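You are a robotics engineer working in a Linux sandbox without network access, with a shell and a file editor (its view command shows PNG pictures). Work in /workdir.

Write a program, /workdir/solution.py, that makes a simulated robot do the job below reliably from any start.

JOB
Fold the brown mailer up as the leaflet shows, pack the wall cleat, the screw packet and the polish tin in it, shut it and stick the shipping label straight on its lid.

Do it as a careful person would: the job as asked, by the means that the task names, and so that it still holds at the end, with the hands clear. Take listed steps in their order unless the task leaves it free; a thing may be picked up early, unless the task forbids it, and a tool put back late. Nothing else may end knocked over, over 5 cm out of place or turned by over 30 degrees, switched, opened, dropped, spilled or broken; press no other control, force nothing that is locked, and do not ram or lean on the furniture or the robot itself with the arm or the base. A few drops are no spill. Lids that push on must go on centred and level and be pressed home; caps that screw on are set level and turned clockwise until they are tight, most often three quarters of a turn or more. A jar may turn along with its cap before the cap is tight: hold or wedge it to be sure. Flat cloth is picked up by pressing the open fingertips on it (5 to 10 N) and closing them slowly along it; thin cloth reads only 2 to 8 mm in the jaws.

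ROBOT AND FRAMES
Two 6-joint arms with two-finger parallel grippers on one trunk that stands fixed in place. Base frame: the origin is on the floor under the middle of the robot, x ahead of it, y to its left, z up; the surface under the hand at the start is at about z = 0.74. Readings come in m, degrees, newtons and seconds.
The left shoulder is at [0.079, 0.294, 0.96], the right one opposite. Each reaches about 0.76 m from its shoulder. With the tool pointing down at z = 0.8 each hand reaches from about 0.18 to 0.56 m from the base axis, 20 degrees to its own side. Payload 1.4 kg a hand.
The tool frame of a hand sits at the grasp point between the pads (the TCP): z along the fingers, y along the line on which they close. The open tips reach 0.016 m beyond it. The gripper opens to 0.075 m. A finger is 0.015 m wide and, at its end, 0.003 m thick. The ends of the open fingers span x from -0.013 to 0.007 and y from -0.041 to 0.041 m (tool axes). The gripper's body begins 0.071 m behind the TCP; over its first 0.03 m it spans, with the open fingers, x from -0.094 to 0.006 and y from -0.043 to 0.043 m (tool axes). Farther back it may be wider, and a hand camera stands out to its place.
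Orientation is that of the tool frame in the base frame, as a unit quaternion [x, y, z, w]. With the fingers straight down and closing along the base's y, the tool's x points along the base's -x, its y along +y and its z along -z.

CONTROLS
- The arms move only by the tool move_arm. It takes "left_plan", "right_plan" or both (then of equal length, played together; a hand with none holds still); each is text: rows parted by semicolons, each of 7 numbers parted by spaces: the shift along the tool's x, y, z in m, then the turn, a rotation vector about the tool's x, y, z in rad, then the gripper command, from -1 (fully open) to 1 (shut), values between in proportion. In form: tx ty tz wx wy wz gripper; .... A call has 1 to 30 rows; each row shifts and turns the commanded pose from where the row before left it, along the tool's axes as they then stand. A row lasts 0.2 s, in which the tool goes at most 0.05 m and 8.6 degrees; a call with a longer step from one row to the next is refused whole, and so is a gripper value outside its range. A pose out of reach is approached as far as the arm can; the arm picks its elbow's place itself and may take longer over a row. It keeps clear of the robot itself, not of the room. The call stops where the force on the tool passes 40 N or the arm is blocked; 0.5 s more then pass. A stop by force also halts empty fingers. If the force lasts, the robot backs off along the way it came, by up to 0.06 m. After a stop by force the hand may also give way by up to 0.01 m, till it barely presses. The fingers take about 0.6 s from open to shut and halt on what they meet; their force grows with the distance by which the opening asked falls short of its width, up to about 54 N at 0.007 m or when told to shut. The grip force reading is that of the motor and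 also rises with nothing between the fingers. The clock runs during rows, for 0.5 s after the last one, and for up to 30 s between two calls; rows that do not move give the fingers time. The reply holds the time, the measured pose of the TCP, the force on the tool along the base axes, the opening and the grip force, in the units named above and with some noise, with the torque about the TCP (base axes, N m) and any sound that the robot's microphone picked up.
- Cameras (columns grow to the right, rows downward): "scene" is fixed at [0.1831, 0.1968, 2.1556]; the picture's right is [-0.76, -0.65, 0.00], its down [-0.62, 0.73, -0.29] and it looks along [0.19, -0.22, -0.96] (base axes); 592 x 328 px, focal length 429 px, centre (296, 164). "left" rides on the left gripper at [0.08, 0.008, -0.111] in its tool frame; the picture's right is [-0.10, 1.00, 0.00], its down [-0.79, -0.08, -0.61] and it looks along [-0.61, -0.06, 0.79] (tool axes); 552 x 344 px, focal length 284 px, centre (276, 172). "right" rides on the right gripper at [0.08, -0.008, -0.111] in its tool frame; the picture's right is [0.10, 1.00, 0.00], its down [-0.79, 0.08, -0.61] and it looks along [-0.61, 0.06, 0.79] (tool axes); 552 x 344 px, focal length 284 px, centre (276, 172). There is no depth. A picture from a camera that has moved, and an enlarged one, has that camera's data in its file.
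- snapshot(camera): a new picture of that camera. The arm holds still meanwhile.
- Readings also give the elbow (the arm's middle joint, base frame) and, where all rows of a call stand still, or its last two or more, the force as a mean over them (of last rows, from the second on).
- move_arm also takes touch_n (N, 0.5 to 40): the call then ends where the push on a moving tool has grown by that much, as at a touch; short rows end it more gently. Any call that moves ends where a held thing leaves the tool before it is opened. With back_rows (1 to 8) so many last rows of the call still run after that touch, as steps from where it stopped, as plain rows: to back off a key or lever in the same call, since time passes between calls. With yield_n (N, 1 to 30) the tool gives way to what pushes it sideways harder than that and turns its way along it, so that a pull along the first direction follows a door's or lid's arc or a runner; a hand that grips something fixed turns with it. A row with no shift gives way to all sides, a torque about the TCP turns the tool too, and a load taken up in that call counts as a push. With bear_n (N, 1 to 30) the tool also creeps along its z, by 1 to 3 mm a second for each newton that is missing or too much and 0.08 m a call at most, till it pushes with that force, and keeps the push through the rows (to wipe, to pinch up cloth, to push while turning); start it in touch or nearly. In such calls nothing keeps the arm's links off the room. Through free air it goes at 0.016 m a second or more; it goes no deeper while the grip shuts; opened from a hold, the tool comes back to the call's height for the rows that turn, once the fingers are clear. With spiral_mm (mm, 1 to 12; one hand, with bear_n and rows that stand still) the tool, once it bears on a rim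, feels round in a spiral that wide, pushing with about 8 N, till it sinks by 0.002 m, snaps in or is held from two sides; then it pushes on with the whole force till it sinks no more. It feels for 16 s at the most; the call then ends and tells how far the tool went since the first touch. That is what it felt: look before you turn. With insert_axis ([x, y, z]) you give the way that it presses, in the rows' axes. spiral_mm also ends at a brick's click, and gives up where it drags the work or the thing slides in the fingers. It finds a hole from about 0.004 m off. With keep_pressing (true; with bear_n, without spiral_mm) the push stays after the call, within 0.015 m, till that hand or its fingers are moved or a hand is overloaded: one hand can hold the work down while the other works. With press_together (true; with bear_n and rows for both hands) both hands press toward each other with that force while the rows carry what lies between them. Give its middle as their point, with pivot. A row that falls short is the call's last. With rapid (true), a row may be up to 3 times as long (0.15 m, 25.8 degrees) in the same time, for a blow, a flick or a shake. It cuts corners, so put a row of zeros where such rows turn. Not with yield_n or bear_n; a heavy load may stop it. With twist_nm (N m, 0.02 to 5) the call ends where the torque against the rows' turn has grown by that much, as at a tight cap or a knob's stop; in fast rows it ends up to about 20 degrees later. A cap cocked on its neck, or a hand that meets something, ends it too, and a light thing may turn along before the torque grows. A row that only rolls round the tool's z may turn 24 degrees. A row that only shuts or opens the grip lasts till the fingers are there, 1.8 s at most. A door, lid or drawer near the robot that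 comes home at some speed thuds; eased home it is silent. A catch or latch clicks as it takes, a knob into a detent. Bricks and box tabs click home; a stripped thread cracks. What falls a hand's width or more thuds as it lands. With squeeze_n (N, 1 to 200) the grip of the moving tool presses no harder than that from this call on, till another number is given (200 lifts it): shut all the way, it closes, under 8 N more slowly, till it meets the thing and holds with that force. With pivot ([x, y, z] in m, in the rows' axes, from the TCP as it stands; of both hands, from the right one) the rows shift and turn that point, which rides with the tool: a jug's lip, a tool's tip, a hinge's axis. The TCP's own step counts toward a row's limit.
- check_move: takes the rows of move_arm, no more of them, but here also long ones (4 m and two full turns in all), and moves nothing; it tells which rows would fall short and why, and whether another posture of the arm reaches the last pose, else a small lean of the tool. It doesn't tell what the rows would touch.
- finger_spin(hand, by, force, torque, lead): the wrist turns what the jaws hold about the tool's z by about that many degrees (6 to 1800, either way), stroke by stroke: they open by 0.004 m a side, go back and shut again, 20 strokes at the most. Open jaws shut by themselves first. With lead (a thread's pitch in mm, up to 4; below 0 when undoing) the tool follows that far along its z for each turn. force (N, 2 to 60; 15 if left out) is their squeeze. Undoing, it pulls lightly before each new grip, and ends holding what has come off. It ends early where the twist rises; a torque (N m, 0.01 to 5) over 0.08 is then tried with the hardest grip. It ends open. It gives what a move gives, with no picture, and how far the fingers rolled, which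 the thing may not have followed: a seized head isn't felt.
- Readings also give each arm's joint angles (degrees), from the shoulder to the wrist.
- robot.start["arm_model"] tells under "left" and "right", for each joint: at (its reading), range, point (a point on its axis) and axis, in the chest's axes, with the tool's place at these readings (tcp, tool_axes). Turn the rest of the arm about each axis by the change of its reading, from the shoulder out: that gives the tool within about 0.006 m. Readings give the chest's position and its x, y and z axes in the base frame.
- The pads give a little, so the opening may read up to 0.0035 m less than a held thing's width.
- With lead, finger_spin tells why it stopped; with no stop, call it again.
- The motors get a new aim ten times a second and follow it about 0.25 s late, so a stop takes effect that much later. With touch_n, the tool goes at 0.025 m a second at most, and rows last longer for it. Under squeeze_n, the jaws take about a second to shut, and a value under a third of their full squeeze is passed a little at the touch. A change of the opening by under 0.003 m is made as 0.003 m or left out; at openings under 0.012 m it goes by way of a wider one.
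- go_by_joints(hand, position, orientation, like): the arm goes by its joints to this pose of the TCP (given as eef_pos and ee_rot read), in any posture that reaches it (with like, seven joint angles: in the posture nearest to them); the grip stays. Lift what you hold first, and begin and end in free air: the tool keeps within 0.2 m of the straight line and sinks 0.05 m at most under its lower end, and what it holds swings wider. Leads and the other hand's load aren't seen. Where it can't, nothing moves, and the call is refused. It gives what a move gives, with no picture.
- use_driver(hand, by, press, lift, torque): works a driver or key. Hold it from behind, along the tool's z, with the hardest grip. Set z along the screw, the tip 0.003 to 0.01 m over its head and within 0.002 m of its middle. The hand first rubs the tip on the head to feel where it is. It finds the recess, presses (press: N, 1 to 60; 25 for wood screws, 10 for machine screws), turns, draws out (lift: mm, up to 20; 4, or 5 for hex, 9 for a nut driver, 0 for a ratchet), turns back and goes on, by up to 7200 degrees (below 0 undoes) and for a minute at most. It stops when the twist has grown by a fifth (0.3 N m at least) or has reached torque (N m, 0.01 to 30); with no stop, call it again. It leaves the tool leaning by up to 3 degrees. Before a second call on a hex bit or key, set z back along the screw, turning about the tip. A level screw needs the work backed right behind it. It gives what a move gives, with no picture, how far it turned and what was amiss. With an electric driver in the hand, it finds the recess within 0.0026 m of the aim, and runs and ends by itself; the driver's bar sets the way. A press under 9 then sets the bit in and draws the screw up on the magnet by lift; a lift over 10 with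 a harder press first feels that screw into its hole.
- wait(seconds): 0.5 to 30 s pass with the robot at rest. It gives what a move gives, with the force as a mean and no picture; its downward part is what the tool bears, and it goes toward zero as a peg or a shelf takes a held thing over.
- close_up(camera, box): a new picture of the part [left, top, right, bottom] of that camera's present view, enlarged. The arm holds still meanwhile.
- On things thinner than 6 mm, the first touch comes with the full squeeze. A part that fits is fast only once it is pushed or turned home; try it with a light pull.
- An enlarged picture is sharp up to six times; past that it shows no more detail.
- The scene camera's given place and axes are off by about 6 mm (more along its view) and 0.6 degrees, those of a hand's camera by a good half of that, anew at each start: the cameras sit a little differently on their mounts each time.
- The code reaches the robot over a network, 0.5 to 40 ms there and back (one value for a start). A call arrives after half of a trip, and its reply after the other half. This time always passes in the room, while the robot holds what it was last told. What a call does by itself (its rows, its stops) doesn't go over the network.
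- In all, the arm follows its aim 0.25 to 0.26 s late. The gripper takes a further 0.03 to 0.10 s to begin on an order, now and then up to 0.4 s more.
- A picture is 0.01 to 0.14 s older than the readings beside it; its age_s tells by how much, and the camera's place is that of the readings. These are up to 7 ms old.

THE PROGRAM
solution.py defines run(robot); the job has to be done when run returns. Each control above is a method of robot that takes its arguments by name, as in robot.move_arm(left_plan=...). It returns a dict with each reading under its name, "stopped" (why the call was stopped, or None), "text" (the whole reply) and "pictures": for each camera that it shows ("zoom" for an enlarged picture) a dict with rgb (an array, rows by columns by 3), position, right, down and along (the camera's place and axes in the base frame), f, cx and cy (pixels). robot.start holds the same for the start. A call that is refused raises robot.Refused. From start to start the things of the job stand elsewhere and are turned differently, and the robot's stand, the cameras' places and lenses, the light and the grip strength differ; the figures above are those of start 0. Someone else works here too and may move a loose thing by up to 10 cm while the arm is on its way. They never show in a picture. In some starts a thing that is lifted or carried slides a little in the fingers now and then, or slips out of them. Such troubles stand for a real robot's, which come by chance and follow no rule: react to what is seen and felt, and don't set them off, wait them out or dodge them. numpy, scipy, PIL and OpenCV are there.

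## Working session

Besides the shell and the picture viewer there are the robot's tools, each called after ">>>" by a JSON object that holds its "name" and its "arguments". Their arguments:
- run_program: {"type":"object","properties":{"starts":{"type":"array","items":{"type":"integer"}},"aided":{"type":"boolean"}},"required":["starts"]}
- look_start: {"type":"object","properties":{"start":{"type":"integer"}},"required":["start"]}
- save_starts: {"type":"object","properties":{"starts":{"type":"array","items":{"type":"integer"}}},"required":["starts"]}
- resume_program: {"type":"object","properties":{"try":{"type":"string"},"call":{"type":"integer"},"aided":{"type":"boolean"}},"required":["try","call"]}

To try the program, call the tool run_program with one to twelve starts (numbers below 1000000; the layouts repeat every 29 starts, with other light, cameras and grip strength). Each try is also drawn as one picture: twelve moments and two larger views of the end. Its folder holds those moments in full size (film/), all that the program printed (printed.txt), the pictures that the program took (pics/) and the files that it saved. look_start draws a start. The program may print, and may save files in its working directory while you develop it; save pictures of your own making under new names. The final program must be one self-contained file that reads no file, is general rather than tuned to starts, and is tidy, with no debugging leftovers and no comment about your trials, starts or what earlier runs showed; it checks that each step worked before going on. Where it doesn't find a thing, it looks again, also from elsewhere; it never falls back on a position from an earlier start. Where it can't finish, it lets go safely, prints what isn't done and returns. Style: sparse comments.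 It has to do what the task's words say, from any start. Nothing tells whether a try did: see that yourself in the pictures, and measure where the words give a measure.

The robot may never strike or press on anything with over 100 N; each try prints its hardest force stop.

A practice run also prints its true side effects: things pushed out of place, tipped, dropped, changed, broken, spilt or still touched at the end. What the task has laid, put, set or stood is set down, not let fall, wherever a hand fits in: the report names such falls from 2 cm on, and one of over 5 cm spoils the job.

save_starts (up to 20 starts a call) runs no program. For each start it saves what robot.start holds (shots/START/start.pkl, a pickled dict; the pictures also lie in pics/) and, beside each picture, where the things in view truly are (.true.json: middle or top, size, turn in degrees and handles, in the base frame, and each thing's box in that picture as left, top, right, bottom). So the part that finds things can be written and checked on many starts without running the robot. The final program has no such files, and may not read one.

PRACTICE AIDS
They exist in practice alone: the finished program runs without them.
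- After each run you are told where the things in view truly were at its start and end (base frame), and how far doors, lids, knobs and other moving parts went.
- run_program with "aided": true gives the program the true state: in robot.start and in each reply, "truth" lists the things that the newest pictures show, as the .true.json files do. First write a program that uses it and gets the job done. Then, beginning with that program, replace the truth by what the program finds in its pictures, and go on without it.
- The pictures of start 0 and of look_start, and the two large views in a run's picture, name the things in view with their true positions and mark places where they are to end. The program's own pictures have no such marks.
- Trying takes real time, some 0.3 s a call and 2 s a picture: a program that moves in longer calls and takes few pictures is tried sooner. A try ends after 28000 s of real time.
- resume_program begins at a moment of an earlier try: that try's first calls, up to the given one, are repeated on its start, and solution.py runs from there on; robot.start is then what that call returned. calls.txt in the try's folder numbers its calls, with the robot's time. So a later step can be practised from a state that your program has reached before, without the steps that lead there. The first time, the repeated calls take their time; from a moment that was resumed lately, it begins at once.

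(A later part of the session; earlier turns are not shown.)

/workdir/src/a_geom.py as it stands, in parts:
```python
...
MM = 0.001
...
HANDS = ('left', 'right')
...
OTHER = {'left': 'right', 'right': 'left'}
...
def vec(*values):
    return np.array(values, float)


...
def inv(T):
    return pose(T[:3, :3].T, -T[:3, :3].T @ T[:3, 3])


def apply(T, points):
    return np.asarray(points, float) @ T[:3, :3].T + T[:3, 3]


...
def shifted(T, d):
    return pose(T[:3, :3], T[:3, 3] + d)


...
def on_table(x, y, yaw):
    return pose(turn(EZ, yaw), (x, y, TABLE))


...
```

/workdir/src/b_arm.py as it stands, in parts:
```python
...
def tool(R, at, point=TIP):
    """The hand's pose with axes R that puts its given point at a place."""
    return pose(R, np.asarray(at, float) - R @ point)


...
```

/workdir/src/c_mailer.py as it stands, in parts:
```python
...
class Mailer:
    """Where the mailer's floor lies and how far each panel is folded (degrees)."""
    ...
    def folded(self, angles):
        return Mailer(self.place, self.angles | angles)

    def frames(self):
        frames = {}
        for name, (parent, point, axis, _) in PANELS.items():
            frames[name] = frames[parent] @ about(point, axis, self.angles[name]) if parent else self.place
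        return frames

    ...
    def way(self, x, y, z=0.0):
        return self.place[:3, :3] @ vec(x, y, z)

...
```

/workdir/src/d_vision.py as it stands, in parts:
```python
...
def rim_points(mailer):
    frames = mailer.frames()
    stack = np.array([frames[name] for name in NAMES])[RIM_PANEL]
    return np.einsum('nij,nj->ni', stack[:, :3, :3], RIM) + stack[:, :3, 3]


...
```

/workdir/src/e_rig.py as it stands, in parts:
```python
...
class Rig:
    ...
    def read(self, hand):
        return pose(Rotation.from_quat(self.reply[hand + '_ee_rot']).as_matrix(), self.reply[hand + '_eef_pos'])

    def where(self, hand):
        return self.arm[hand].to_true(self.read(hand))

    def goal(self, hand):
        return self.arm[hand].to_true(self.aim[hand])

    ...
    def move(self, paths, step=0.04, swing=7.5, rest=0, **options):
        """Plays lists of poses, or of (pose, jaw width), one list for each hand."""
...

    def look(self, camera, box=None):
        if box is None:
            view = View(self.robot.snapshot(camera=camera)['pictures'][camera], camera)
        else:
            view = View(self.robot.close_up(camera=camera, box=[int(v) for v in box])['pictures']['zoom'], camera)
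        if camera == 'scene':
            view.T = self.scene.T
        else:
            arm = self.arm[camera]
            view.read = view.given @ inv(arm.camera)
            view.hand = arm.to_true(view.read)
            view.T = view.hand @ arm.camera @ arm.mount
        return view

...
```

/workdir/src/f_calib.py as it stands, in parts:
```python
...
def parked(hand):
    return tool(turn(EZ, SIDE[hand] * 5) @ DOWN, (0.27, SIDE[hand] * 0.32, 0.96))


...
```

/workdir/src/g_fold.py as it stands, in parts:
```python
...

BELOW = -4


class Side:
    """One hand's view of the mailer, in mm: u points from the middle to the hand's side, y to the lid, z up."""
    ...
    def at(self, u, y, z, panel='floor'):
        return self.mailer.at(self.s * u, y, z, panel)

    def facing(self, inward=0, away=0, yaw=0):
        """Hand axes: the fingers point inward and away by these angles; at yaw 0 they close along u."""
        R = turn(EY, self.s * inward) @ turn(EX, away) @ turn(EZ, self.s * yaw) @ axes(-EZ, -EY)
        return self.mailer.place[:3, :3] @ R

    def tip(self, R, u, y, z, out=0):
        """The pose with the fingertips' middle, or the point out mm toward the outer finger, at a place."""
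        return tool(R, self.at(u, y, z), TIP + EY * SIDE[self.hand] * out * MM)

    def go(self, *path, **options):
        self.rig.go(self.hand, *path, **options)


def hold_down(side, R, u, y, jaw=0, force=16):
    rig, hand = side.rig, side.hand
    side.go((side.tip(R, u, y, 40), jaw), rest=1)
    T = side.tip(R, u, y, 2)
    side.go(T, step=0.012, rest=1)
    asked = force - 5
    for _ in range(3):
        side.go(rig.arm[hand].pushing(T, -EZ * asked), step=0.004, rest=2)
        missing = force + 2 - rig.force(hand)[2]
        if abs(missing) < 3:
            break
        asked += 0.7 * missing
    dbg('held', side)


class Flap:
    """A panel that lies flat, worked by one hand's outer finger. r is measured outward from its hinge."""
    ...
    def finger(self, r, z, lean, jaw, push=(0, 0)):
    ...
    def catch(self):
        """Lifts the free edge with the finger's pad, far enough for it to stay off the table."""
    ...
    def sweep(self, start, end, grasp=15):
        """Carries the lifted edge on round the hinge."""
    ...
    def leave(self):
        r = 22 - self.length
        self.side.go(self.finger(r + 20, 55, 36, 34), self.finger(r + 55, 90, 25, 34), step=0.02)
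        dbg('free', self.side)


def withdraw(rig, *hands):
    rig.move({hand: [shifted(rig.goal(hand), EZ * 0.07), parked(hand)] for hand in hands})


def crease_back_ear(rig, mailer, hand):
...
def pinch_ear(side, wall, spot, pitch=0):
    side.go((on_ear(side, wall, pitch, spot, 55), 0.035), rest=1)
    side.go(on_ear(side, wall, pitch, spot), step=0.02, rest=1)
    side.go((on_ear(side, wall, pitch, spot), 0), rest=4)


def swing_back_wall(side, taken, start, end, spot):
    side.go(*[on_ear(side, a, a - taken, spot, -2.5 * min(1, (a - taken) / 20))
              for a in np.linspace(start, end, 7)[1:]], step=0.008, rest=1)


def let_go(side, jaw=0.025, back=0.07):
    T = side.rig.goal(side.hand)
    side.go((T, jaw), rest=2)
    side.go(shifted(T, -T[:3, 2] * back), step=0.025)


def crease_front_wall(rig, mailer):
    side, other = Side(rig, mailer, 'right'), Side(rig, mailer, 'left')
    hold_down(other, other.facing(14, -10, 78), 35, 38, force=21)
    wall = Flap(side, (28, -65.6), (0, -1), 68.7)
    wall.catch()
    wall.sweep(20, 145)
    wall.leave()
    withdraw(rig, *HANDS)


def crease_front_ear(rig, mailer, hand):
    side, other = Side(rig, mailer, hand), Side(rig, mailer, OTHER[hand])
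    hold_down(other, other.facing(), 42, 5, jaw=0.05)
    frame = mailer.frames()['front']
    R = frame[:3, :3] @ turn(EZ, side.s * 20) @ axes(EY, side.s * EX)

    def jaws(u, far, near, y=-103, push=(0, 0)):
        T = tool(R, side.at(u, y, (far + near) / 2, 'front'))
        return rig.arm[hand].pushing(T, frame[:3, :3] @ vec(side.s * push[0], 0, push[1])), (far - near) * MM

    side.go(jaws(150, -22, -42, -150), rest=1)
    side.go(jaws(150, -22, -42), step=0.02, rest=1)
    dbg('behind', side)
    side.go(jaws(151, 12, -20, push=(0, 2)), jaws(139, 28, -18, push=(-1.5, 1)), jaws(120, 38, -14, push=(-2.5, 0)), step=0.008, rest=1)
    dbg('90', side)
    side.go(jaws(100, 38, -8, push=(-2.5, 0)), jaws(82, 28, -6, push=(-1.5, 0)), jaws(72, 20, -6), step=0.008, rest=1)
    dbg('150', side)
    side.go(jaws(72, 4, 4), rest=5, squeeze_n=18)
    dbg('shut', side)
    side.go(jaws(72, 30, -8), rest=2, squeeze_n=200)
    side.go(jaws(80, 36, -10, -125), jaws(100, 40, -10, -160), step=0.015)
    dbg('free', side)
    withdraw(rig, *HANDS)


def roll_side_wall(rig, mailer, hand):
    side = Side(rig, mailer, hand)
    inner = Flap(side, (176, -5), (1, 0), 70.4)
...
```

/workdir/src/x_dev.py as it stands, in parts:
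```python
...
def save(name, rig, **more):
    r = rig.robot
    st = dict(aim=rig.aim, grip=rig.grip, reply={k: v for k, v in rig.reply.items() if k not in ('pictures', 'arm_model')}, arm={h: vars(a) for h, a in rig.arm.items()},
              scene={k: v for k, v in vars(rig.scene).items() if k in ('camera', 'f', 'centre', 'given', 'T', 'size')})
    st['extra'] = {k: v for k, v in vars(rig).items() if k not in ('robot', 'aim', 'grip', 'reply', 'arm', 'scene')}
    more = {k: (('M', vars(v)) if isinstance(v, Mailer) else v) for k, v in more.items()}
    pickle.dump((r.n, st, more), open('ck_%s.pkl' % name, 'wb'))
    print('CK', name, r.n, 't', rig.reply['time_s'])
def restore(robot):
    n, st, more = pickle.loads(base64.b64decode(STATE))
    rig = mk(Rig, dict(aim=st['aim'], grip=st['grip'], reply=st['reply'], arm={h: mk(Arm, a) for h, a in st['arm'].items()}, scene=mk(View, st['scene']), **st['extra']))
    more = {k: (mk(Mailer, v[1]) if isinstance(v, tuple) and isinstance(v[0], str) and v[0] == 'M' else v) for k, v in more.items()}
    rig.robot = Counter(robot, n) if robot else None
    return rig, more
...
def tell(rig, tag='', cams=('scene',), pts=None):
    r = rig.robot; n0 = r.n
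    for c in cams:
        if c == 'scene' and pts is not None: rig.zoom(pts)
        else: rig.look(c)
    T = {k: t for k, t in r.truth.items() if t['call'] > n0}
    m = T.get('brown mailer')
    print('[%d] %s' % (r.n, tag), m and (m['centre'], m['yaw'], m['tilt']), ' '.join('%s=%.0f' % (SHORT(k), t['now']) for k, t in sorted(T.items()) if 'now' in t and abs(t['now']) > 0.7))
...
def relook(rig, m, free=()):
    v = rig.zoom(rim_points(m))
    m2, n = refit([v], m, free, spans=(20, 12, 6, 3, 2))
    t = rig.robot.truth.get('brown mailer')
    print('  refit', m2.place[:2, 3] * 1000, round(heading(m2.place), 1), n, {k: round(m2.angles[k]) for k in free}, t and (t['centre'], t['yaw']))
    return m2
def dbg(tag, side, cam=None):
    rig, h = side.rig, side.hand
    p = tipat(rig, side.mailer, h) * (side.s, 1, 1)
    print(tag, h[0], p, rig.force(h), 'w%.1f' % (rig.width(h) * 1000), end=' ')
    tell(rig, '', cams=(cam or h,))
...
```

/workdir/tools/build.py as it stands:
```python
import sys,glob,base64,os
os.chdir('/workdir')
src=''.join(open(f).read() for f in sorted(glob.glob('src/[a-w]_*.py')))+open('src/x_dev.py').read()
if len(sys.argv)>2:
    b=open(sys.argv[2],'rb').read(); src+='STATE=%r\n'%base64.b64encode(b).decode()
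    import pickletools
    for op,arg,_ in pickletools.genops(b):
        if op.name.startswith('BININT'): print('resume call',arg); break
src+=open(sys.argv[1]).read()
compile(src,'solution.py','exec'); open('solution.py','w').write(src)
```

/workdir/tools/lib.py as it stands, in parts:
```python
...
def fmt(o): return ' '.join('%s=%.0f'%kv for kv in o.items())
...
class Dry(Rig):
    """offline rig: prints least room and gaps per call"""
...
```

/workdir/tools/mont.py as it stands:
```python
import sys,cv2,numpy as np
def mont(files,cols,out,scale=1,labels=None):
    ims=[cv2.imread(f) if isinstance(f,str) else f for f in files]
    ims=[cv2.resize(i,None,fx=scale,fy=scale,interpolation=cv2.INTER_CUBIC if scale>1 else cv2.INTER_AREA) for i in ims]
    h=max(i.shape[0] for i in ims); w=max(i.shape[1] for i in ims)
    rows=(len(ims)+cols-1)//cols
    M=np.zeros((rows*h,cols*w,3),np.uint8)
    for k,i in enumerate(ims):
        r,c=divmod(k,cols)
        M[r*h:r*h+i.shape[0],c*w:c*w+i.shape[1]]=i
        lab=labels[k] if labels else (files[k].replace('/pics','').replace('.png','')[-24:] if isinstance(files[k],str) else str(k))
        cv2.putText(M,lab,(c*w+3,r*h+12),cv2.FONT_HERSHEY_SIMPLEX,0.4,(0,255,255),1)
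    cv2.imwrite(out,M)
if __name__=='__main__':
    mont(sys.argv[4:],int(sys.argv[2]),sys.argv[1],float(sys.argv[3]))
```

```bash
cd /workdir; cat > src/x1.py <<'E'
def dbg(*a,**k): pass
def run(robot):
    rig,st=restore(robot); m=st['m']
    for hand,holds in (('left',(0,0,0,30,0)),('right',(30,0))):
        side, other = Side(rig, m, hand), Side(rig, m, OTHER[hand])
        hold_down(other, other.facing(8, 5), 42, 96)
        ear = Flap(side, (100.4, 96), (1, 0), 61)
        ear.catch()
        ear.sweep(20, 140)
        for k,t in enumerate(holds):
            if k: ear.sweep(70,140)
            r = 22 - ear.length
            side.go(ear.finger(r, 16, 36, 34, (1, -5)), ear.finger(r, 9, 36, 34, (0, -12)), step=0.008, rest=2)
            if t: rig.reply=rig.robot.wait(seconds=t)
            tell(rig,'flat %d'%t,cams=(hand,))
            side.go(ear.finger(r + 3, 22, 36, 34))
            ear.leave()
            tell(rig,'free',cams=(hand,))
        rig.reply=rig.robot.wait(seconds=30)
        tell(rig,'later',cams=(hand,))
        withdraw(rig,*HANDS)
        m=relook(rig,m.folded({hand+' back ear':100}),[hand+' back ear'])
E
python3 tools/build.py src/x1.py runs/008_start16/ck_cal.pkl
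```

```text
resume call 37
```

>>> {"name": "resume_program", "arguments": {"try": "008_start16", "call": 37, "aided": true}}

```text
start 16: the program ran to its end; ended at 269 s after 66 calls; force stops 0; side effects: none; picture: runs/035_start16/film.png
truly, at the start (base frame, m): brown mailer middle [0.359, -0.008, 0.741], turned -86.0 degrees; wall cleat middle [0.361, 0.336, 0.748], turned 73.0 degrees; brown mailer inside top [0.363, -0.008, 0.743], turned -86.0 degrees; screw packet middle [0.631, 0.23, 0.748], turned -30.0 degrees; polish tin middle [0.496, 0.379, 0.748], turned -11.0 degrees; shipping label middle [0.49, -0.328, 0.815], turned -81.0 degrees; brown mailer left inner wall middle [0.345, 0.204, 0.741], turned to 0.0 degrees (shut 90.0, open 0.0); brown mailer left wall top middle [0.347, 0.167, 0.741], turned to 0.0 degrees (shut 90.0, open 0.0); brown mailer left outer wall middle [0.35, 0.129, 0.741], turned to 0.0 degrees (shut 90.0, open 0.0); brown mailer left front ear middle [0.252, 0.114, 0.741], turned to -0.0 degrees (shut 90.0, open 0.0); brown mailer left back ear middle [0.449, 0.128, 0.741], turned to 0.0 degrees (shut 90.0, open 0.0); brown mailer right inner wall middle [0.373, -0.221, 0.741], turned to 0.0 degrees (shut 90.0, open 0.0); label feeder middle [0.522, -0.323, 0.777], turned -81.0 degrees; brown mailer left lid wing middle [0.55, 0.123, 0.741], turned to 0.0 degrees (shut 90.0, open 0.0); brown mailer front wall middle [0.26, -0.015, 0.741], turned to 0.0 degrees (shut 90.0, open 0.0); brown mailer right wall top middle [0.371, -0.184, 0.741], turned to 0.0 degrees (shut 90.0, open 0.0)
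truly, at the end (base frame, m): brown mailer middle [0.359, -0.008, 0.742], turned -86.0 degrees; wall cleat middle [0.361, 0.336, 0.748], turned 73.0 degrees; brown mailer inside top [0.363, -0.008, 0.743], turned -86.0 degrees; screw packet middle [0.631, 0.23, 0.748], turned -30.0 degrees; polish tin middle [0.496, 0.379, 0.748], turned -11.0 degrees; shipping label middle [0.49, -0.328, 0.815], turned -81.0 degrees; brown mailer left inner wall middle [0.344, 0.204, 0.742], turned to -0.0 degrees (shut 90.0, open 0.0); brown mailer right inner wall middle [0.373, -0.221, 0.742], turned to -0.0 degrees (shut 90.0, open 0.0); brown mailer left wall top middle [0.347, 0.167, 0.742], turned to -0.1 degrees (shut 90.0, open 0.0); brown mailer right wall top middle [0.371, -0.184, 0.742], turned to -0.0 degrees (shut 90.0, open 0.0); brown mailer right front ear middle [0.269, -0.144, 0.742], turned to 0.1 degrees (shut 90.0, open 0.0); brown mailer left outer wall middle [0.349, 0.129, 0.742], turned to 0.3 degrees (shut 90.0, open 0.0); brown mailer left front ear middle [0.251, 0.114, 0.742], turned to -0.0 degrees (shut 90.0, open 0.0); brown mailer right outer wall middle [0.368, -0.146, 0.742], turned to 0.0 degrees (shut 90.0, open 0.0); label feeder middle [0.522, -0.323, 0.777], turned -81.0 degrees; brown mailer left back ear middle [0.451, 0.091, 0.77], turned to 103.7 degrees (shut 90.0, open 0.0)
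truly, parts that move: brown mailer left inner wall turns from 90 (shut) to 0 (open) degrees: 0 at the start, 0 to 0 on the way, -0 at the end; brown mailer left wall top turns from 90 (shut) to 0 (open) degrees: 0 at the start, -0.1 to 0 on the way, -0.1 at the end; brown mailer left outer wall turns from 90 (shut) to 0 (open) degrees: 0 at the start, 0 to 0.4 on the way, 0.3 at the end; brown mailer left front ear turns from 90 (shut) to 0 (open) degrees: -0 at the start, -0 to -0 on the way, -0 at the end; brown mailer left back ear turns from 90 (shut) to 0 (open) degrees: 0 at the start, 0 to 172 on the way, 103.7 at the end; brown mailer right inner wall turns from 90 (shut) to 0 (open) degrees: 0 at the start, 0 to 0 on the way, -0 at the end; brown mailer left lid wing turns from 90 (shut) to 0 (open) degrees: 0 at the start, 0 to 0.1 on the way, 0.1 at the end; brown mailer front wall turns from 90 (shut) to 0 (open) degrees: 0 at the start, 0 to 0 on the way, -0 at the end
[47] flat 0 ([0.359, -0.009, 0.742], -86.0, 0) Lback ear=172
[50] free ([0.359, -0.009, 0.742], -86.0, 0) Lback ear=92
[53] flat 0 ([0.359, -0.009, 0.742], -86.0, 0) Lback ear=172
[56] free ([0.359, -0.009, 0.742], -86.0, 0) Lback ear=97
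[59] flat 0 ([0.359, -0.009, 0.742], -86.0, 0) Lback ear=172
[62] free ([0.359, -0.009, 0.742], -86.0, 0) Lback ear=100
[66] flat 30 ([0.359, -0.009, 0.742], -86.0, 0) Lback ear=172
[69] free ([0.359, -0.009, 0.742], -86.0, 0) Lback ear=104
[72] flat 0 ([0.359, -0.009, 0.742], -86.0, 0) Lback ear=172
[75] free ([0.359, -0.009, 0.742], -86.0, 0) Lback ear=104
[77] later ([0.359, -0.009, 0.742], -86.0, 0) Lback ear=104
  refit [358.4  -2.3] -84.9 424 {'left back ear': 104} ([0.359, -0.009, 0.742], -86.0)
[90] flat 30 ([0.359, -0.008, 0.742], -86.0, 0) Lback ear=104 Rback ear=172
[93] free ([0.359, -0.008, 0.742], -86.0, 0) Lback ear=104 Rback ear=104
[96] flat 0 ([0.359, -0.008, 0.742], -86.0, 0) Lback ear=104 Rback ear=172
[99] free ([0.359, -0.008, 0.742], -86.0, 0) Lback ear=104 Rback ear=104
[101] later ([0.359, -0.008, 0.742], -86.0, 0) Lback ear=104 Rback ear=104
  refit [358.2  -1.9] -84.9 413 {'right back ear': 104} ([0.359, -0.008, 0.742], -86.0)
```

```bash
cd /workdir; sed -n '/^def run/,$p' runs/026_start16/solution.py; cat runs/026_start16/printed.txt | cut -c1-200; cat runs/033_start16/printed.txt | cut -c1-170
```

```text
def run(robot):
    rig,st=restore(robot); m=st['m']
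    for h in HANDS:
        crease_back_ear(rig,m,h)
        m=relook(rig,m.folded({h+' back ear':93}),[h+' back ear'])
    r,l=Side(rig,m,'right'),Side(rig,m,'left')
    pinch_ear(r,0,(11,40))
    swing_back_wall(r,0,0,48,(11,40))
    dbg('48 %.0f'%pitch(r),r)
    pinch_ear(l,48,(30,38))
    dbg('l',l)
    let_go(r); r.go(parked('right'))
    swing_back_wall(l,48,48,94,(30,38))
    dbg('94 %.0f'%pitch(l),l)
    swing_back_wall(l,48,94,48,(30,38))
    let_go(l); dbg('rel',l); l.go(parked('left'))
    m=relook(rig,m.folded({'back':44}),['back','lid'])
    tell(rig,'',pts=rim_points(m))
    save('back',rig,m=m)
  refit [359.3  -8.1] -85.4 408 {'left back ear': 93} ([0.36, -0.015, 0.742], -87.0)
  refit [357.    9.5] -85.0 403 {'right back ear': 97} ([0.358, 0.003, 0.742], -86.0)
48 48 r [99.8 43.6 36.1] [-1.4 -0.9  7.5] w2.2 [62]  ([0.359, 0.003, 0.741], -86.0, 0) back=48 Lback ear=91 Rback ear=90
l l [102.   57.4  50.6] [-4.   2.   1.3] w2.2 [66]  ([0.36, 0.003, 0.742], -86.0, 0) back=48 Lback ear=90 Rback ear=90
94 46 l [100.   27.9  31.4] [-5.   0.7 15.1] w2.0 [71]  ([0.361, 0.003, 0.741], -87.0, 0) back=92 Lback ear=91 Rback ear=90
rel l [ 99.7  61.2 115.9] [ 1.  -1.3 -1.2] w25.0 [75]  ([0.373, 0.0, 0.741], -86.0, 0) back=36 Lback ear=89 Rback ear=90
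  refit [372.2   7.3] -84.5 383 {'back': 37, 'lid': 0} ([0.373, 0.0, 0.741], -86.0)
[78]  ([0.373, 0.0, 0.741], -86.0, 0) Lback ear=89
CK back 78 t 121.3
held l [38.3 36.6  0.7] [ 0.2  0.  22.3] w0.0 [82]  ([0.373, 0.0, 0.741], -86.0, 0) back=36 Lback ear=89 Rback ear=90
down -9.4 r [  33.4 -115.8   -1.5] [-1.  -0.9  6.8] w59.9 [85]  ([0.373, 0.0, 0.741], -86.0, 0) back=36 Lback ear=89 Rback ear=90
lifted r [ 31.  -71.6  60.2] [-6.3 -4.8 -1. ] w36.7 [87]  ([0.377, -0.001, 0.741], -84.0, 0) back=36 front=63 Lback ear=89 Rback ear=90
out r [  30.1 -113.8   12. ] [-0.7 -0.1  1.3] w59.8 [89]  ([0.377, -0.001, 0.741], -84.0, 0) back=36 front=24 Lback ear=89 Rback ear=90
swept r [ 34.7 -14.8  38.7] [-8.8 -2.2 10.6] w34.2 [91]  ([0.377, -0.001, 0.741], -83.0, 0) back=36 front=139 Lback ear=89 Lfront ear=-7 Rback ear=90 Rfront ear=-7
free r [ 27.6 -52.2  98.3] [-0.3 -0.7 -2.9] w34.2 [93]  ([0.377, -0.001, 0.741], -83.0, 0) back=36 front=70 Lback ear=89 Rback ear=90
  refit [376.5   5.3] -82.2 407 {'back': 36, 'front': 70} ([0.377, -0.001, 0.742], -83.0)
CK front 95 t 152.0
held r [43.3  4.6  2. ] [ 1.9  0.7 15.6] w50.0 [99]  ([0.377, -0.001, 0.741], -83.0, 0) back=36 front=70 Lback ear=89 Rback ear=90
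behind l [ 152.8 -112.    25.1] [-0.6 -1.7  2.7] w20.0 [102]  ([0.377, -0.001, 0.741], -83.0, 0) back=36 front=70 Rback ear=90
90 l [114.6 -65.2  44. ] [-1.1  3.6  3.4] w51.8 [104]  ([0.377, -0.001, 0.741], -83.0, 0) back=36 front=80 Lfront ear=86 Rback ear=90
150 l [ 71.5 -72.6  41.3] [-0.7  4.   0.3] w25.9 [106]  ([0.377, -0.001, 0.741], -83.0, 0) back=36 front=66 Lback ear=89 Lfront ear=150 Rback ear=90
shut l [ 71.8 -77.5  38.7] [-1.   1.7  2.9] w7.6 [108]  ([0.377, -0.001, 0.741], -83.0, 0) back=36 front=69 Lback ear=89 Lfront ear=172 Rback ear=90
free l [ 94.3 -82.2  97.8] [ 0.9 -2.3  0.3] w50.6 [111]  ([0.377, -0.001, 0.741], -83.0, 0) back=36 front=64 Lback ear=89 Lfront ear=88 Rback ear=90
  refit [376.7   5.4] -82.3 399 {'front': 64, 'left front ear': 94} ([0.377, -0.001, 0.742], -83.0)
held l [43.6  4.2  0.6] [-1.7  2.1 17.8] w50.6 [118]  ([0.377, -0.001, 0.741], -83.0, 0) back=36 front=64 Lback ear=89 Lfront ear=88 Rback ear=90
behind r [ 151.3 -114.8   19. ] [-2.3 -1.3  2. ] w20.2 [121]  ([0.377, -0.001, 0.741], -83.0, 0) back=36 front=64 Lback ear=89 Lfront ear=88
90 r [114.9 -68.9  44. ] [-1.4 -4.4  0.8] w52.0 [123]  ([0.377, -0.001, 0.741], -83.0, 0) back=36 front=77 Lback ear=89 Lfront ear=88 Rfront ear=81
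150 r [ 69.4 -73.3  39.6] [-1.7 -2.8  3.2] w26.1 [125]  ([0.377, -0.001, 0.741], -83.0, 0) back=36 front=64 Lback ear=89 Lfront ear=88 Rback ear=90 Rfront ear=152
shut r [ 66.5 -79.4  36.9] [-0.7 -0.3  3.5] w8.3 [127]  ([0.377, -0.001, 0.741], -83.0, 0) back=36 front=64 Lback ear=89 Lfront ear=88 Rback ear=90 Rfront ear=172
free r [ 95.3 -88.8  94.8] [ 1.1  2.6 -0.7] w50.2 [130]  ([0.377, -0.001, 0.741], -83.0, 0) back=36 front=61 Lback ear=89 Lfront ear=88 Rback ear=90 Rfront ear=90
  refit [376.6   5.5] -82.3 391 {'front': 61, 'right front ear': 92} ([0.377, -0.001, 0.741], -83.0)
[133]  ([0.377, -0.001, 0.741], -83.0, 0) Lback ear=89 Lfront ear=88 Rfront ear=90
CK fears 133 t 200.8
```

```bash
cd /workdir; python3 - <<'E'
import re
p='src/e_rig.py'; s=open(p).read()
s=s.replace("""    def look(self, camera""","""    def pause(self, seconds):
        self.reply = self.robot.wait(seconds=seconds)

    def look(self, camera""")
open(p,'w').write(s)
p='src/g_fold.py'; s=open(p).read()
s=s.replace("BELOW = -4\n\n\n","SETTING = 9  # seconds that a crease is held for it to keep most of its fold\n\n\n")
s=s.replace("""    wall.sweep(20, 145)
""","""    wall.sweep(20, 147)
    rig.pause(SETTING)
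    dbg('set', side)
""")
s=s.replace("""def crease_front_wall(""","""def crease_back_wall(rig, mailer, place):
    \"\"\"Also draws the blank to a place while both hands hold it.\"\"\"
    right, left = Side(rig, mailer, 'right'), Side(rig, mailer, 'left')
    pinch_ear(right, 0, (11, 40))
    swing_back_wall(right, 0, 0, 48, (11, 40))
    pinch_ear(left, 48, (30, 38))
    shift = place @ inv(mailer.place)
    rig.move({hand: [shift @ rig.goal(hand)] for hand in HANDS}, step=0.01, swing=3, rest=1)
    mailer.place = place
    let_go(right)
    right.go(parked('right'))
    swing_back_wall(left, 48, 48, 94, (30, 38))
    rig.pause(SETTING)
    dbg('94', left)
    swing_back_wall(left, 48, 94, 50, (30, 38))
    let_go(left)
    left.go(parked('left'))


def crease_front_wall(""")
s=s.replace("frame = mailer.frames()['front']","frame = mailer.folded({'front': min(mailer.angles['front'] + 6, 87)}).frames()['front']")
s=s.replace("T = tool(R, side.at(u, y, (far + near) / 2, 'front'))","T = tool(R, apply(frame, vec(side.s * u, y, (far + near) / 2) * MM))")
open(p,'w').write(s)
p='src/x_dev.py'; s=open(p).read()
s=s.replace("""def dbg(tag, side, cam=None):
""","""SHOW = None
def dbg(tag, side, cam=None):
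    if SHOW is not None and tag.split()[0] not in SHOW: return
""")
open(p,'w').write(s)
E
cat > src/x1.py <<'E'
def run(robot):
    global SHOW
    rig,st=restore(robot); m=st['m']
    SHOW=('set','94')
    for h in HANDS:
        crease_back_ear(rig,m,h)
        m=relook(rig,m.folded({h+' back ear':93}),[h+' back ear'])
    save('ears',rig,m=m)
    crease_back_wall(rig,m,on_table(0.365,0,-90))
    m=relook(rig,m.folded({'back':44}),['back','lid'])
    save('back',rig,m=m)
    crease_front_wall(rig,m)
    m=relook(rig,m.folded({'front':82}),['back','front'])
    save('front',rig,m=m)
    SHOW=('behind','90','150','shut','free')
    for h in HANDS:
        crease_front_ear(rig,m,h)
        m=relook(rig,m.folded({h+' front ear':92}),['front',h+' front ear'])
    tell(rig,'',pts=rim_points(m))
    save('fears',rig,m=m)
E
python3 tools/build.py src/x1.py runs/008_start16/ck_cal.pkl
```

```text
resume call 37
```

>>> {"name": "resume_program", "arguments": {"try": "008_start16", "call": 37, "aided": true}}

```text
start 16: the program ran to its end; ended at 233 s after 95 calls; force stops 0; side effects: none; picture: runs/036_start16/film.png
truly, at the start (base frame, m): brown mailer middle [0.359, -0.008, 0.741], turned -86.0 degrees; wall cleat middle [0.361, 0.336, 0.748], turned 73.0 degrees; brown mailer inside top [0.363, -0.008, 0.743], turned -86.0 degrees; screw packet middle [0.631, 0.23, 0.748], turned -30.0 degrees; polish tin middle [0.496, 0.379, 0.748], turned -11.0 degrees; shipping label middle [0.49, -0.328, 0.815], turned -81.0 degrees; brown mailer left inner wall middle [0.345, 0.204, 0.741], turned to 0.0 degrees (shut 90.0, open 0.0); brown mailer left wall top middle [0.347, 0.167, 0.741], turned to 0.0 degrees (shut 90.0, open 0.0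); brown mailer left outer wall middle [0.35, 0.129, 0.741], turned to 0.0 degrees (shut 90.0, open 0.0); brown mailer left front ear middle [0.252, 0.114, 0.741], turned to -0.0 degrees (shut 90.0, open 0.0); brown mailer left back ear middle [0.449, 0.128, 0.741], turned to 0.0 degrees (shut 90.0, open 0.0); brown mailer right inner wall middle [0.373, -0.221, 0.741], turned to 0.0 degrees (shut 90.0, open 0.0); label feeder middle [0.522, -0.323, 0.777], turned -81.0 degrees; brown mailer left lid wing middle [0.55, 0.123, 0.741], turned to 0.0 degrees (shut 90.0, open 0.0); brown mailer front wall middle [0.26, -0.015, 0.741], turned to 0.0 degrees (shut 90.0, open 0.0); brown mailer right wall top middle [0.371, -0.184, 0.741], turned to 0.0 degrees (shut 90.0, open 0.0)
truly, at the end (base frame, m): brown mailer middle [0.381, -0.013, 0.741], turned -88.0 degrees; wall cleat middle [0.361, 0.336, 0.748], turned 73.0 degrees; brown mailer inside top [0.385, -0.013, 0.743], turned -88.0 degrees; screw packet middle [0.631, 0.23, 0.748], turned -30.0 degrees; polish tin middle [0.496, 0.379, 0.748], turned -11.0 degrees; shipping label middle [0.49, -0.328, 0.815], turned -81.0 degrees; brown mailer left inner wall middle [0.374, 0.2, 0.743], turned to -0.0 degrees (shut 90.0, open 0.0); brown mailer right front ear middle [0.318, -0.144, 0.775], turned to 1.0 degrees (shut 90.0, open 0.0); brown mailer right inner wall middle [0.389, -0.226, 0.742], turned to -0.0 degrees (shut 90.0, open 0.0); brown mailer left front ear middle [0.309, 0.114, 0.775], turned to 0.6 degrees (shut 90.0, open 0.0); brown mailer left wall top middle [0.375, 0.163, 0.742], turned to 0.9 degrees (shut 90.0, open 0.0); brown mailer right wall top middle [0.388, -0.188, 0.742], turned to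 1.0 degrees (shut 90.0, open 0.0); brown mailer left outer wall middle [0.377, 0.125, 0.742], turned to 0.3 degrees (shut 90.0, open 0.0); brown mailer right outer wall middle [0.386, -0.151, 0.742], turned to 0.1 degrees (shut 90.0, open 0.0); label feeder middle [0.522, -0.323, 0.777], turned -81.0 degrees; brown mailer left back ear middle [0.447, 0.09, 0.786], turned to 89.5 degrees (shut 90.0, open 0.0)
truly, parts that move: brown mailer left inner wall turns from 90 (shut) to 0 (open) degrees: 0 at the start, 0 to 0 on the way, -0 at the end; brown mailer left wall top turns from 90 (shut) to 0 (open) degrees: 0 at the start, 0 to 1.7 on the way, 0.9 at the end; brown mailer left outer wall turns from 90 (shut) to 0 (open) degrees: 0 at the start, -2.3 to 0.6 on the way, 0.3 at the end; brown mailer left front ear turns from 90 (shut) to 0 (open) degrees: -0 at the start, -17.6 to 13.3 on the way, 0.6 at the end; brown mailer left back ear turns from 90 (shut) to 0 (open) degrees: 0 at the start, 0 to 172 on the way, 89.5 at the end; brown mailer right inner wall turns from 90 (shut) to 0 (open) degrees: 0 at the start, 0 to 0 on the way, -0 at the end; brown mailer left lid wing turns from 90 (shut) to 0 (open) degrees: 0 at the start, 0 to 0.1 on the way, 0.1 at the end; brown mailer front wall turns from 90 (shut) to 0 (open) degrees: 0 at the start, 0 to 142.8 on the way, 84.6 at the end
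.0)
  refit [358.4  -1.7] -84.9 402 {'right back ear': 94} ([0.359, -0.008, 0.742], -86.0)
CK ears 63 t 102.6
94 l [97.8 31.8 33. ] [-2.6  0.9 12.2] w2.0 [77]  ([0.37, -0.009, 0.742], -92.0, 0) back=92 Lback ear=91 Rback ear=90
  refit [374.3  -4.2] -89.2 373 {'back': 46, 'lid': 0} ([0.375, -0.011, 0.741], -90.0)
CK back 82 t 143.6
set r [ 35.4 -12.9  36.9] [-7.6  0.1 10.7] w34.0 [92]  ([0.379, -0.013, 0.741], -88.0, 0) back=44 front=143 Lback ear=90 Lfront ear=-18 Rback ear=90 Rfront ear=-18
  refit [378.2  -6.2] -87.1 402 {'back': 45, 'front': 85} ([0.379, -0.013, 0.742], -88.0)
CK front 95 t 183.2
behind l [ 152.1 -101.9   37.6] [-0.4  0.1  2.3] w20.0 [102]  ([0.379, -0.013, 0.741], -88.0, 0) back=44 front=84 Lfront ear=-6 Rback ear=90 Rfront ear=-6
90 l [136.  -77.3  36.5] [-8.6  8.   2.3] w51.1 [104]  ([0.379, -0.013, 0.742], -88.0, 1) back=44 front=106 Lfront ear=13 Louter=-2 Ltop=2 Rback ear=90 Rfront ear=-6
150 l [ 84.1 -74.8  37. ] [-4.3  4.7  2.1] w26.3 [106]  ([0.379, -0.013, 0.742], -88.0, 0) back=44 front=103 Lback ear=90 Lfront ear=10 Ltop=1 Rback ear=90 Rfront ear=-6
shut l [ 75.9 -69.6  37.7] [ 0.6 -0.3  0.1] w0.0 [108]  ([0.379, -0.013, 0.741], -88.0, 0) back=44 front=96 Lback ear=90 Ltop=1 Rback ear=90 Rfront ear=-6
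free l [ 97.1 -55.6  95. ] [-0.6  0.4 -2.9] w49.7 [111]  ([0.38, -0.013, 0.741], -89.0, 0) back=44 front=85 Lback ear=90 Ltop=1 Rback ear=90 Rfront ear=-6
  refit [380.   -6.4] -87.7 372 {'front': 84, 'left front ear': 92} ([0.38, -0.013, 0.741], -89.0)
behind r [ 152.1 -101.4   37.7] [-0.1  0.4  1.9] w20.2 [120]  ([0.38, -0.013, 0.741], -89.0, 0) back=44 front=84 Lback ear=90 Ltop=1 Rfront ear=-6
90 r [132.3 -78.3  36.6] [-7.3 -7.6  1.4] w51.5 [122]  ([0.38, -0.013, 0.742], -89.0, 1) back=44 front=106 Lback ear=90 Ltop=1 Rfront ear=13 Router=-2 Rtop=2
150 r [ 80.5 -73.5  36.8] [-4.6 -4.1  2.1] w25.6 [124]  ([0.38, -0.013, 0.741], -89.0, 0) back=44 front=105 Lback ear=90 Ltop=1 Rback ear=90 Rfront ear=1 Rtop=1
shut r [ 74.7 -68.1  37.2] [ 0.8  0.3 -0.8] w0.0 [126]  ([0.38, -0.013, 0.741], -89.0, 0) back=44 front=96 Lback ear=90 Ltop=1 Rback ear=90 Rfront ear=1 Rtop=1
free r [ 98.  -53.4  95.5] [ 0.   1.6 -2.7] w49.7 [129]  ([0.381, -0.013, 0.741], -88.0, 0) back=43 front=85 Lback ear=90 Ltop=1 Rback ear=90 Rfront ear=1 Rtop=1
  refit [381.7  -6. ] -86.9 358 {'front': 84, 'right front ear': 92} ([0.381, -0.013, 0.741], -88.0)
[132]  ([0.381, -0.013, 0.741], -88.0, 0) Lback ear=90 Ltop=1 Rfront ear=1 Rtop=1
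CK fears 132 t 232.5
```

```bash
cd /workdir; python3 - <<'E'
p='src/g_fold.py'; s=open(p).read()
s=s.replace("hold_down(other, other.facing(), 42, 5, jaw=0.05)","hold_down(other, other.facing(10, 8), 62, -55)")
s=s.replace("frame = mailer.folded({'front': min(mailer.angles['front'] + 6, 87)}).frames()['front']","frame = mailer.folded({'front': 85}).frames()['front']")
open(p,'w').write(s)
E
cat > /tmp/d.py <<'E'
exec(open('/workdir/tools/lib.py').read())
m=Mailer(on_table(0.378,0,-90),{'back':45,'front':85,'left back ear':90,'right back ear':90})
r=Dry(m,skip=('floor','left front ear','front'))
crease_front_ear(r,m,'left')
print(fmt(r.worst))
E
python3 /tmp/d.py
cat > src/x1.py <<'E'
def run(robot):
    global SHOW
    rig,st=restore(robot); m=st['m']
    SHOW=('held','behind','90','150','shut','free')
    for h in HANDS:
        crease_front_ear(rig,m,h)
        m=relook(rig,m.folded({h+' front ear':92}),['front',h+' front ear'])
    tell(rig,'',pts=rim_points(m))
    save('fears',rig,m=m)
E
python3 tools/build.py src/x1.py runs/036_start16/ck_front.pkl
```

```text
  2 r:right front ear=3
  3 r:right front ear=2
  11 r:right front ear=8
r:room=13 r:table=34 r:body=43 r:right front ear=2 arms=58 l:room=13 l:table=72 l:body=56 l:left inner=142 l:left outer=75 l:left back ear=58
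resume call 95
```

>>> {"name": "resume_program", "arguments": {"try": "036_start16", "call": 95, "aided": true}}

```text
start 16: the program ran to its end; ended at 233 s after 39 calls; force stops 0; side effects: none; picture: runs/037_start16/film.png
truly, at the start (base frame, m): brown mailer middle [0.359, -0.008, 0.741], turned -86.0 degrees; wall cleat middle [0.361, 0.336, 0.748], turned 73.0 degrees; brown mailer inside top [0.363, -0.008, 0.743], turned -86.0 degrees; screw packet middle [0.631, 0.23, 0.748], turned -30.0 degrees; polish tin middle [0.496, 0.379, 0.748], turned -11.0 degrees; shipping label middle [0.49, -0.328, 0.815], turned -81.0 degrees; brown mailer left inner wall middle [0.345, 0.204, 0.741], turned to 0.0 degrees (shut 90.0, open 0.0); brown mailer left wall top middle [0.347, 0.167, 0.741], turned to 0.0 degrees (shut 90.0, open 0.0); brown mailer left outer wall middle [0.35, 0.129, 0.741], turned to 0.0 degrees (shut 90.0, open 0.0); brown mailer left front ear middle [0.252, 0.114, 0.741], turned to -0.0 degrees (shut 90.0, open 0.0); brown mailer left back ear middle [0.449, 0.128, 0.741], turned to 0.0 degrees (shut 90.0, open 0.0); brown mailer right inner wall middle [0.373, -0.221, 0.741], turned to 0.0 degrees (shut 90.0, open 0.0); label feeder middle [0.522, -0.323, 0.777], turned -81.0 degrees; brown mailer left lid wing middle [0.55, 0.123, 0.741], turned to 0.0 degrees (shut 90.0, open 0.0); brown mailer front wall middle [0.26, -0.015, 0.741], turned to 0.0 degrees (shut 90.0, open 0.0); brown mailer right wall top middle [0.371, -0.184, 0.741], turned to 0.0 degrees (shut 90.0, open 0.0)
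truly, at the end (base frame, m): brown mailer middle [0.468, 0.022, 0.778], turned -91.0 degrees; wall cleat middle [0.361, 0.336, 0.748], turned 73.0 degrees; brown mailer inside top [0.472, 0.022, 0.777], turned -91.0 degrees; screw packet middle [0.631, 0.23, 0.748], turned -30.0 degrees; polish tin middle [0.496, 0.379, 0.748], turned -11.0 degrees; shipping label middle [0.49, -0.328, 0.815], turned -81.0 degrees; brown mailer left front ear middle [0.413, 0.152, 0.847], turned to -4.0 degrees (shut 90.0, open 0.0); brown mailer left inner wall middle [0.471, 0.235, 0.778], turned to -0.1 degrees (shut 90.0, open 0.0); brown mailer right front ear middle [0.41, -0.107, 0.847], turned to -4.0 degrees (shut 90.0, open 0.0); brown mailer left wall top middle [0.471, 0.197, 0.778], turned to -0.1 degrees (shut 90.0, open 0.0); brown mailer right inner wall middle [0.466, -0.192, 0.778], turned to -0.1 degrees (shut 90.0, open 0.0); brown mailer left outer wall middle [0.47, 0.16, 0.778], turned to 0.0 degrees (shut 90.0, open 0.0); label feeder middle [0.522, -0.323, 0.777], turned -81.0 degrees; brown mailer right wall top middle [0.466, -0.154, 0.778], turned to -0.1 degrees (shut 90.0, open 0.0); brown mailer front wall middle [0.414, 0.022, 0.848], turned to 57.7 degrees (shut 90.0, open 0.0); brown mailer right outer wall middle [0.467, -0.116, 0.778], turned to 0.0 degrees (shut 90.0, open 0.0)
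truly, parts that move: brown mailer left inner wall turns from 90 (shut) to 0 (open) degrees: 0 at the start, -0.1 to 0 on the way, -0.1 at the end; brown mailer left wall top turns from 90 (shut) to 0 (open) degrees: 0 at the start, -0.1 to 0 on the way, -0.1 at the end; brown mailer left outer wall turns from 90 (shut) to 0 (open) degrees: 0 at the start, 0 to 0.5 on the way, 0 at the end; brown mailer left front ear turns from 90 (shut) to 0 (open) degrees: -0 at the start, -17.6 to 0.4 on the way, -4 at the end; brown mailer left back ear turns from 90 (shut) to 0 (open) degrees: 0 at the start, 0 to 172 on the way, 89.5 at the end; brown mailer right inner wall turns from 90 (shut) to 0 (open) degrees: 0 at the start, -0.1 to 0 on the way, -0.1 at the end; brown mailer left lid wing turns from 90 (shut) to 0 (open) degrees: 0 at the start, 0 to 0.1 on the way, 0.1 at the end; brown mailer front wall turns from 90 (shut) to 0 (open) degrees: 0 at the start, 0 to 142.8 on the way, 57.7 at the end
held r [ 63.5 -61.1   0.3] [-2.1 -1.9 18.1] w0.0 [100]  ([0.45, 0.024, 0.777], -92.0, 33) back=43 front=32 Rback ear=90
behind l [ 151.9 -103.2   36.3] [-0.6 -1.4  1.8] w20.0 [103]  ([0.45, 0.024, 0.777], -92.0, 33) front=32 Rback ear=90
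90 l [113.1 -52.2  42.6] [-2.   3.   0.2] w52.0 [105]  ([0.45, 0.024, 0.777], -92.0, 33) front=32 Lback ear=90 Rback ear=90
150 l [ 71.1 -62.3  40.8] [-1.4  2.4 -0.2] w25.9 [107]  ([0.45, 0.024, 0.777], -92.0, 33) front=32 Lback ear=90 Rback ear=90
shut l [ 73.1 -66.2  38.6] [ 1.4 -0.7 -0.5] w0.0 [109]  ([0.45, 0.024, 0.777], -92.0, 33) front=32 Lback ear=90 Rback ear=90
free l [ 99.9 -57.2  95.6] [ 0.2 -0.7 -2. ] w50.0 [112]  ([0.45, 0.024, 0.777], -92.0, 33) front=32 Lback ear=90 Rback ear=90
  refit [383.5 -10.5] -89.0 3 {'front': 85, 'left front ear': 92} ([0.468, 0.022, 0.778], -91.0)
held l [ 67.9 -57.7  -0.6] [-1.6  2.2 17.4] w0.0 [119]  ([0.468, 0.022, 0.778], -91.0, 33) back=41 front=58 Lback ear=90 Lfront ear=-4 Rfront ear=-4
behind r [ 152.  -103.1   36.1] [-0.1  0.9  1.6] w20.0 [122]  ([0.468, 0.022, 0.778], -91.0, 33) back=41 front=58 Lfront ear=-4 Rfront ear=-4
90 r [112.9 -53.   41.3] [-1.6 -2.3  0.8] w52.0 [124]  ([0.468, 0.022, 0.778], -91.0, 33) front=58 Lfront ear=-4 Rback ear=90 Rfront ear=-4
150 r [ 70.1 -61.9  38.9] [-2.5 -2.1  0.3] w25.9 [126]  ([0.468, 0.022, 0.778], -91.0, 33) front=58 Lfront ear=-4 Rback ear=90 Rfront ear=-4
shut r [ 71.5 -66.3  37.4] [ 1.3  0.7 -1.8] w0.0 [128]  ([0.468, 0.022, 0.778], -91.0, 33) back=41 front=58 Lfront ear=-4 Rfront ear=-4
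free r [ 99.6 -56.4  95.6] [ 0.4  0.4 -1.3] w50.0 [131]  ([0.468, 0.022, 0.778], -91.0, 33) back=41 front=58 Lfront ear=-4 Rfront ear=-4
  refit [385.7 -12.7] -90.0 1 {'front': 85, 'right front ear': 92} ([0.468, 0.022, 0.778], -91.0)
[134]  ([0.468, 0.022, 0.778], -91.0, 33) front=58 Lfront ear=-4 Rfront ear=-4
CK fears 134 t 232.6
```

```bash
cd /workdir; python3 - <<'E'
p='src/g_fold.py'; s=open(p).read()
s=s.replace("""    side.go((side.tip(R, u, y, 40), jaw), rest=1)
    T = side.tip(R, u, y, 2)
    side.go(T, step=0.012, rest=1)
""","""    side.go((side.tip(R, u, y + 12, 105), jaw), side.tip(R, u, y + 8, 40), rest=1)
    T = side.tip(R, u, y, 2)
    side.go(side.tip(R, u, y, 14), T, step=0.012, rest=1)
""")
s=s.replace("""    dbg('free', side)
    withdraw(rig, *HANDS)


def roll""","""    dbg('free', side)
    side.go(parked(hand))
    lift_off(other)


def roll""")
s=s.replace("""def withdraw(rig""","""def lift_off(side):
    \"\"\"Takes a holding finger off the floor, away from the front wall.\"\"\"
    T = side.rig.where(side.hand)
    side.go(*[shifted(T, side.mailer.way(0, y, z) * MM) for y, z in ((0, 10), (12, 20), (14, 60), (10, 110))],
            step=0.015)
    side.go(parked(side.hand))


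def withdraw(rig""")
open(p,'w').write(s)
E
python3 tools/build.py src/x1.py runs/036_start16/ck_front.pkl
```

```text
resume call 95
```

>>> {"name": "resume_program", "arguments": {"try": "036_start16", "call": 95, "aided": true}}

```text
start 16: the program ran to its end; ended at 241 s after 42 calls; force stops 0; side effects: none; picture: runs/038_start16/film.png
truly, at the start (base frame, m): brown mailer middle [0.359, -0.008, 0.741], turned -86.0 degrees; wall cleat middle [0.361, 0.336, 0.748], turned 73.0 degrees; brown mailer inside top [0.363, -0.008, 0.743], turned -86.0 degrees; screw packet middle [0.631, 0.23, 0.748], turned -30.0 degrees; polish tin middle [0.496, 0.379, 0.748], turned -11.0 degrees; shipping label middle [0.49, -0.328, 0.815], turned -81.0 degrees; brown mailer left inner wall middle [0.345, 0.204, 0.741], turned to 0.0 degrees (shut 90.0, open 0.0); brown mailer left wall top middle [0.347, 0.167, 0.741], turned to 0.0 degrees (shut 90.0, open 0.0); brown mailer left outer wall middle [0.35, 0.129, 0.741], turned to 0.0 degrees (shut 90.0, open 0.0); brown mailer left front ear middle [0.252, 0.114, 0.741], turned to -0.0 degrees (shut 90.0, open 0.0); brown mailer left back ear middle [0.449, 0.128, 0.741], turned to 0.0 degrees (shut 90.0, open 0.0); brown mailer right inner wall middle [0.373, -0.221, 0.741], turned to 0.0 degrees (shut 90.0, open 0.0); label feeder middle [0.522, -0.323, 0.777], turned -81.0 degrees; brown mailer left lid wing middle [0.55, 0.123, 0.741], turned to 0.0 degrees (shut 90.0, open 0.0); brown mailer front wall middle [0.26, -0.015, 0.741], turned to 0.0 degrees (shut 90.0, open 0.0); brown mailer right wall top middle [0.371, -0.184, 0.741], turned to 0.0 degrees (shut 90.0, open 0.0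)
truly, at the end (base frame, m): brown mailer middle [0.383, -0.011, 0.742], turned -88.0 degrees; wall cleat middle [0.361, 0.336, 0.748], turned 73.0 degrees; brown mailer inside top [0.387, -0.011, 0.743], turned -88.0 degrees; screw packet middle [0.631, 0.23, 0.748], turned -30.0 degrees; polish tin middle [0.496, 0.379, 0.748], turned -11.0 degrees; shipping label middle [0.49, -0.328, 0.815], turned -81.0 degrees; brown mailer left inner wall middle [0.377, 0.202, 0.742], turned to -0.0 degrees (shut 90.0, open 0.0); brown mailer right inner wall middle [0.389, -0.224, 0.742], turned to -0.0 degrees (shut 90.0, open 0.0); brown mailer left wall top middle [0.378, 0.164, 0.742], turned to -0.0 degrees (shut 90.0, open 0.0); brown mailer left front ear middle [0.333, 0.098, 0.78], turned to 69.3 degrees (shut 90.0, open 0.0); brown mailer right front ear middle [0.341, -0.113, 0.781], turned to 88.9 degrees (shut 90.0, open 0.0); brown mailer right wall top middle [0.388, -0.187, 0.742], turned to -0.0 degrees (shut 90.0, open 0.0); brown mailer left outer wall middle [0.379, 0.127, 0.742], turned to 0.1 degrees (shut 90.0, open 0.0); brown mailer right outer wall middle [0.387, -0.149, 0.742], turned to 0.0 degrees (shut 90.0, open 0.0); label feeder middle [0.522, -0.323, 0.777], turned -81.0 degrees; brown mailer left back ear middle [0.449, 0.091, 0.786], turned to 89.5 degrees (shut 90.0, open 0.0)
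truly, parts that move: brown mailer left inner wall turns from 90 (shut) to 0 (open) degrees: 0 at the start, 0 to 0 on the way, -0 at the end; brown mailer left wall top turns from 90 (shut) to 0 (open) degrees: 0 at the start, 0 to 0 on the way, -0 at the end; brown mailer left outer wall turns from 90 (shut) to 0 (open) degrees: 0 at the start, 0 to 0.1 on the way, 0.1 at the end; brown mailer left front ear turns from 90 (shut) to 0 (open) degrees: -0 at the start, -5.7 to 172 on the way, 69.3 at the end; brown mailer left back ear turns from 90 (shut) to 0 (open) degrees: 0 at the start, 0 to 89.5 on the way, 89.5 at the end; brown mailer right inner wall turns from 90 (shut) to 0 (open) degrees: 0 at the start, 0 to 0 on the way, -0 at the end; brown mailer left lid wing turns from 90 (shut) to 0 (open) degrees: 0 at the start, 0 to 0.1 on the way, 0.1 at the end; brown mailer front wall turns from 90 (shut) to 0 (open) degrees: 0 at the start, 0 to 84.5 on the way, 76.6 at the end
held r [ 65.4 -57.2   1.9] [ 1.7 -0.3 17.1] w0.0 [99]  ([0.379, -0.013, 0.742], -88.0, 0) back=44 front=82 Lback ear=90 Lfront ear=-6 Rback ear=90 Rfront ear=-6
behind l [ 152.4 -102.7   35.6] [ 0.8 -0.1  2.6] w20.0 [102]  ([0.379, -0.013, 0.742], -88.0, 0) front=82 Lfront ear=-6 Rback ear=90 Rfront ear=-6
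90 l [114.7 -53.2  41.7] [-3.   3.7  1.6] w51.7 [104]  ([0.38, -0.014, 0.742], -89.0, 0) front=83 Lback ear=90 Lfront ear=87 Rback ear=90 Rfront ear=-6
150 l [ 74.1 -61.6  39.4] [-2.3  4.4  1. ] w25.7 [106]  ([0.381, -0.014, 0.742], -90.0, 0) front=79 Lback ear=90 Lfront ear=149 Rback ear=90 Rfront ear=-6
shut l [ 73.7 -65.2  38.3] [ 2.3 -1.1  0.6] w7.0 [108]  ([0.381, -0.014, 0.742], -90.0, 0) front=83 Lback ear=90 Lfront ear=172 Rback ear=90 Rfront ear=-6
free l [ 99.9 -57.   94.6] [-0.3 -0.4 -1.9] w50.0 [111]  ([0.381, -0.014, 0.742], -90.0, 0) front=76 Lback ear=90 Lfront ear=89 Rback ear=90 Rfront ear=-6
  refit [380.6  -7.3] -88.4 385 {'front': 76, 'left front ear': 97} ([0.381, -0.014, 0.742], -90.0)
held l [ 67.  -58.4   2.2] [ 0.8  2.9 18.7] w0.0 [120]  ([0.38, -0.013, 0.742], -90.0, 0) back=44 front=76 Lback ear=90 Lfront ear=80 Rback ear=90 Rfront ear=-6
behind r [ 151.4 -102.7   36.5] [-0.4 -0.1  2.7] w20.0 [123]  ([0.38, -0.013, 0.742], -90.0, 0) front=76 Lback ear=90 Lfront ear=80 Rfront ear=-6
90 r [115.3 -52.5  42.5] [-3.3 -3.   1.6] w51.8 [125]  ([0.381, -0.012, 0.742], -89.0, 0) front=84 Lback ear=90 Lfront ear=64 Rback ear=90 Rfront ear=83
150 r [ 73.1 -64.1  38.9] [-2.2 -3.   1.1] w25.9 [127]  ([0.383, -0.011, 0.742], -88.0, 0) front=77 Lback ear=90 Lfront ear=69 Rback ear=90 Rfront ear=149
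shut r [ 72.8 -65.2  38.2] [1.7 0.2 0.5] w7.0 [129]  ([0.383, -0.011, 0.742], -88.0, 0) front=83 Lback ear=90 Lfront ear=68 Rback ear=90 Rfront ear=172
free r [ 99.4 -56.6  96.2] [-0.3  0.8 -3.1] w50.0 [132]  ([0.383, -0.011, 0.742], -88.0, 0) front=77 Lback ear=90 Lfront ear=69 Rback ear=90 Rfront ear=89
  refit [383.1  -4.6] -87.2 384 {'front': 76, 'right front ear': 92} ([0.383, -0.011, 0.742], -88.0)
[137]  ([0.383, -0.011, 0.742], -88.0, 0) Lback ear=90 Lfront ear=69 Rfront ear=89
CK fears 137 t 240.8
```

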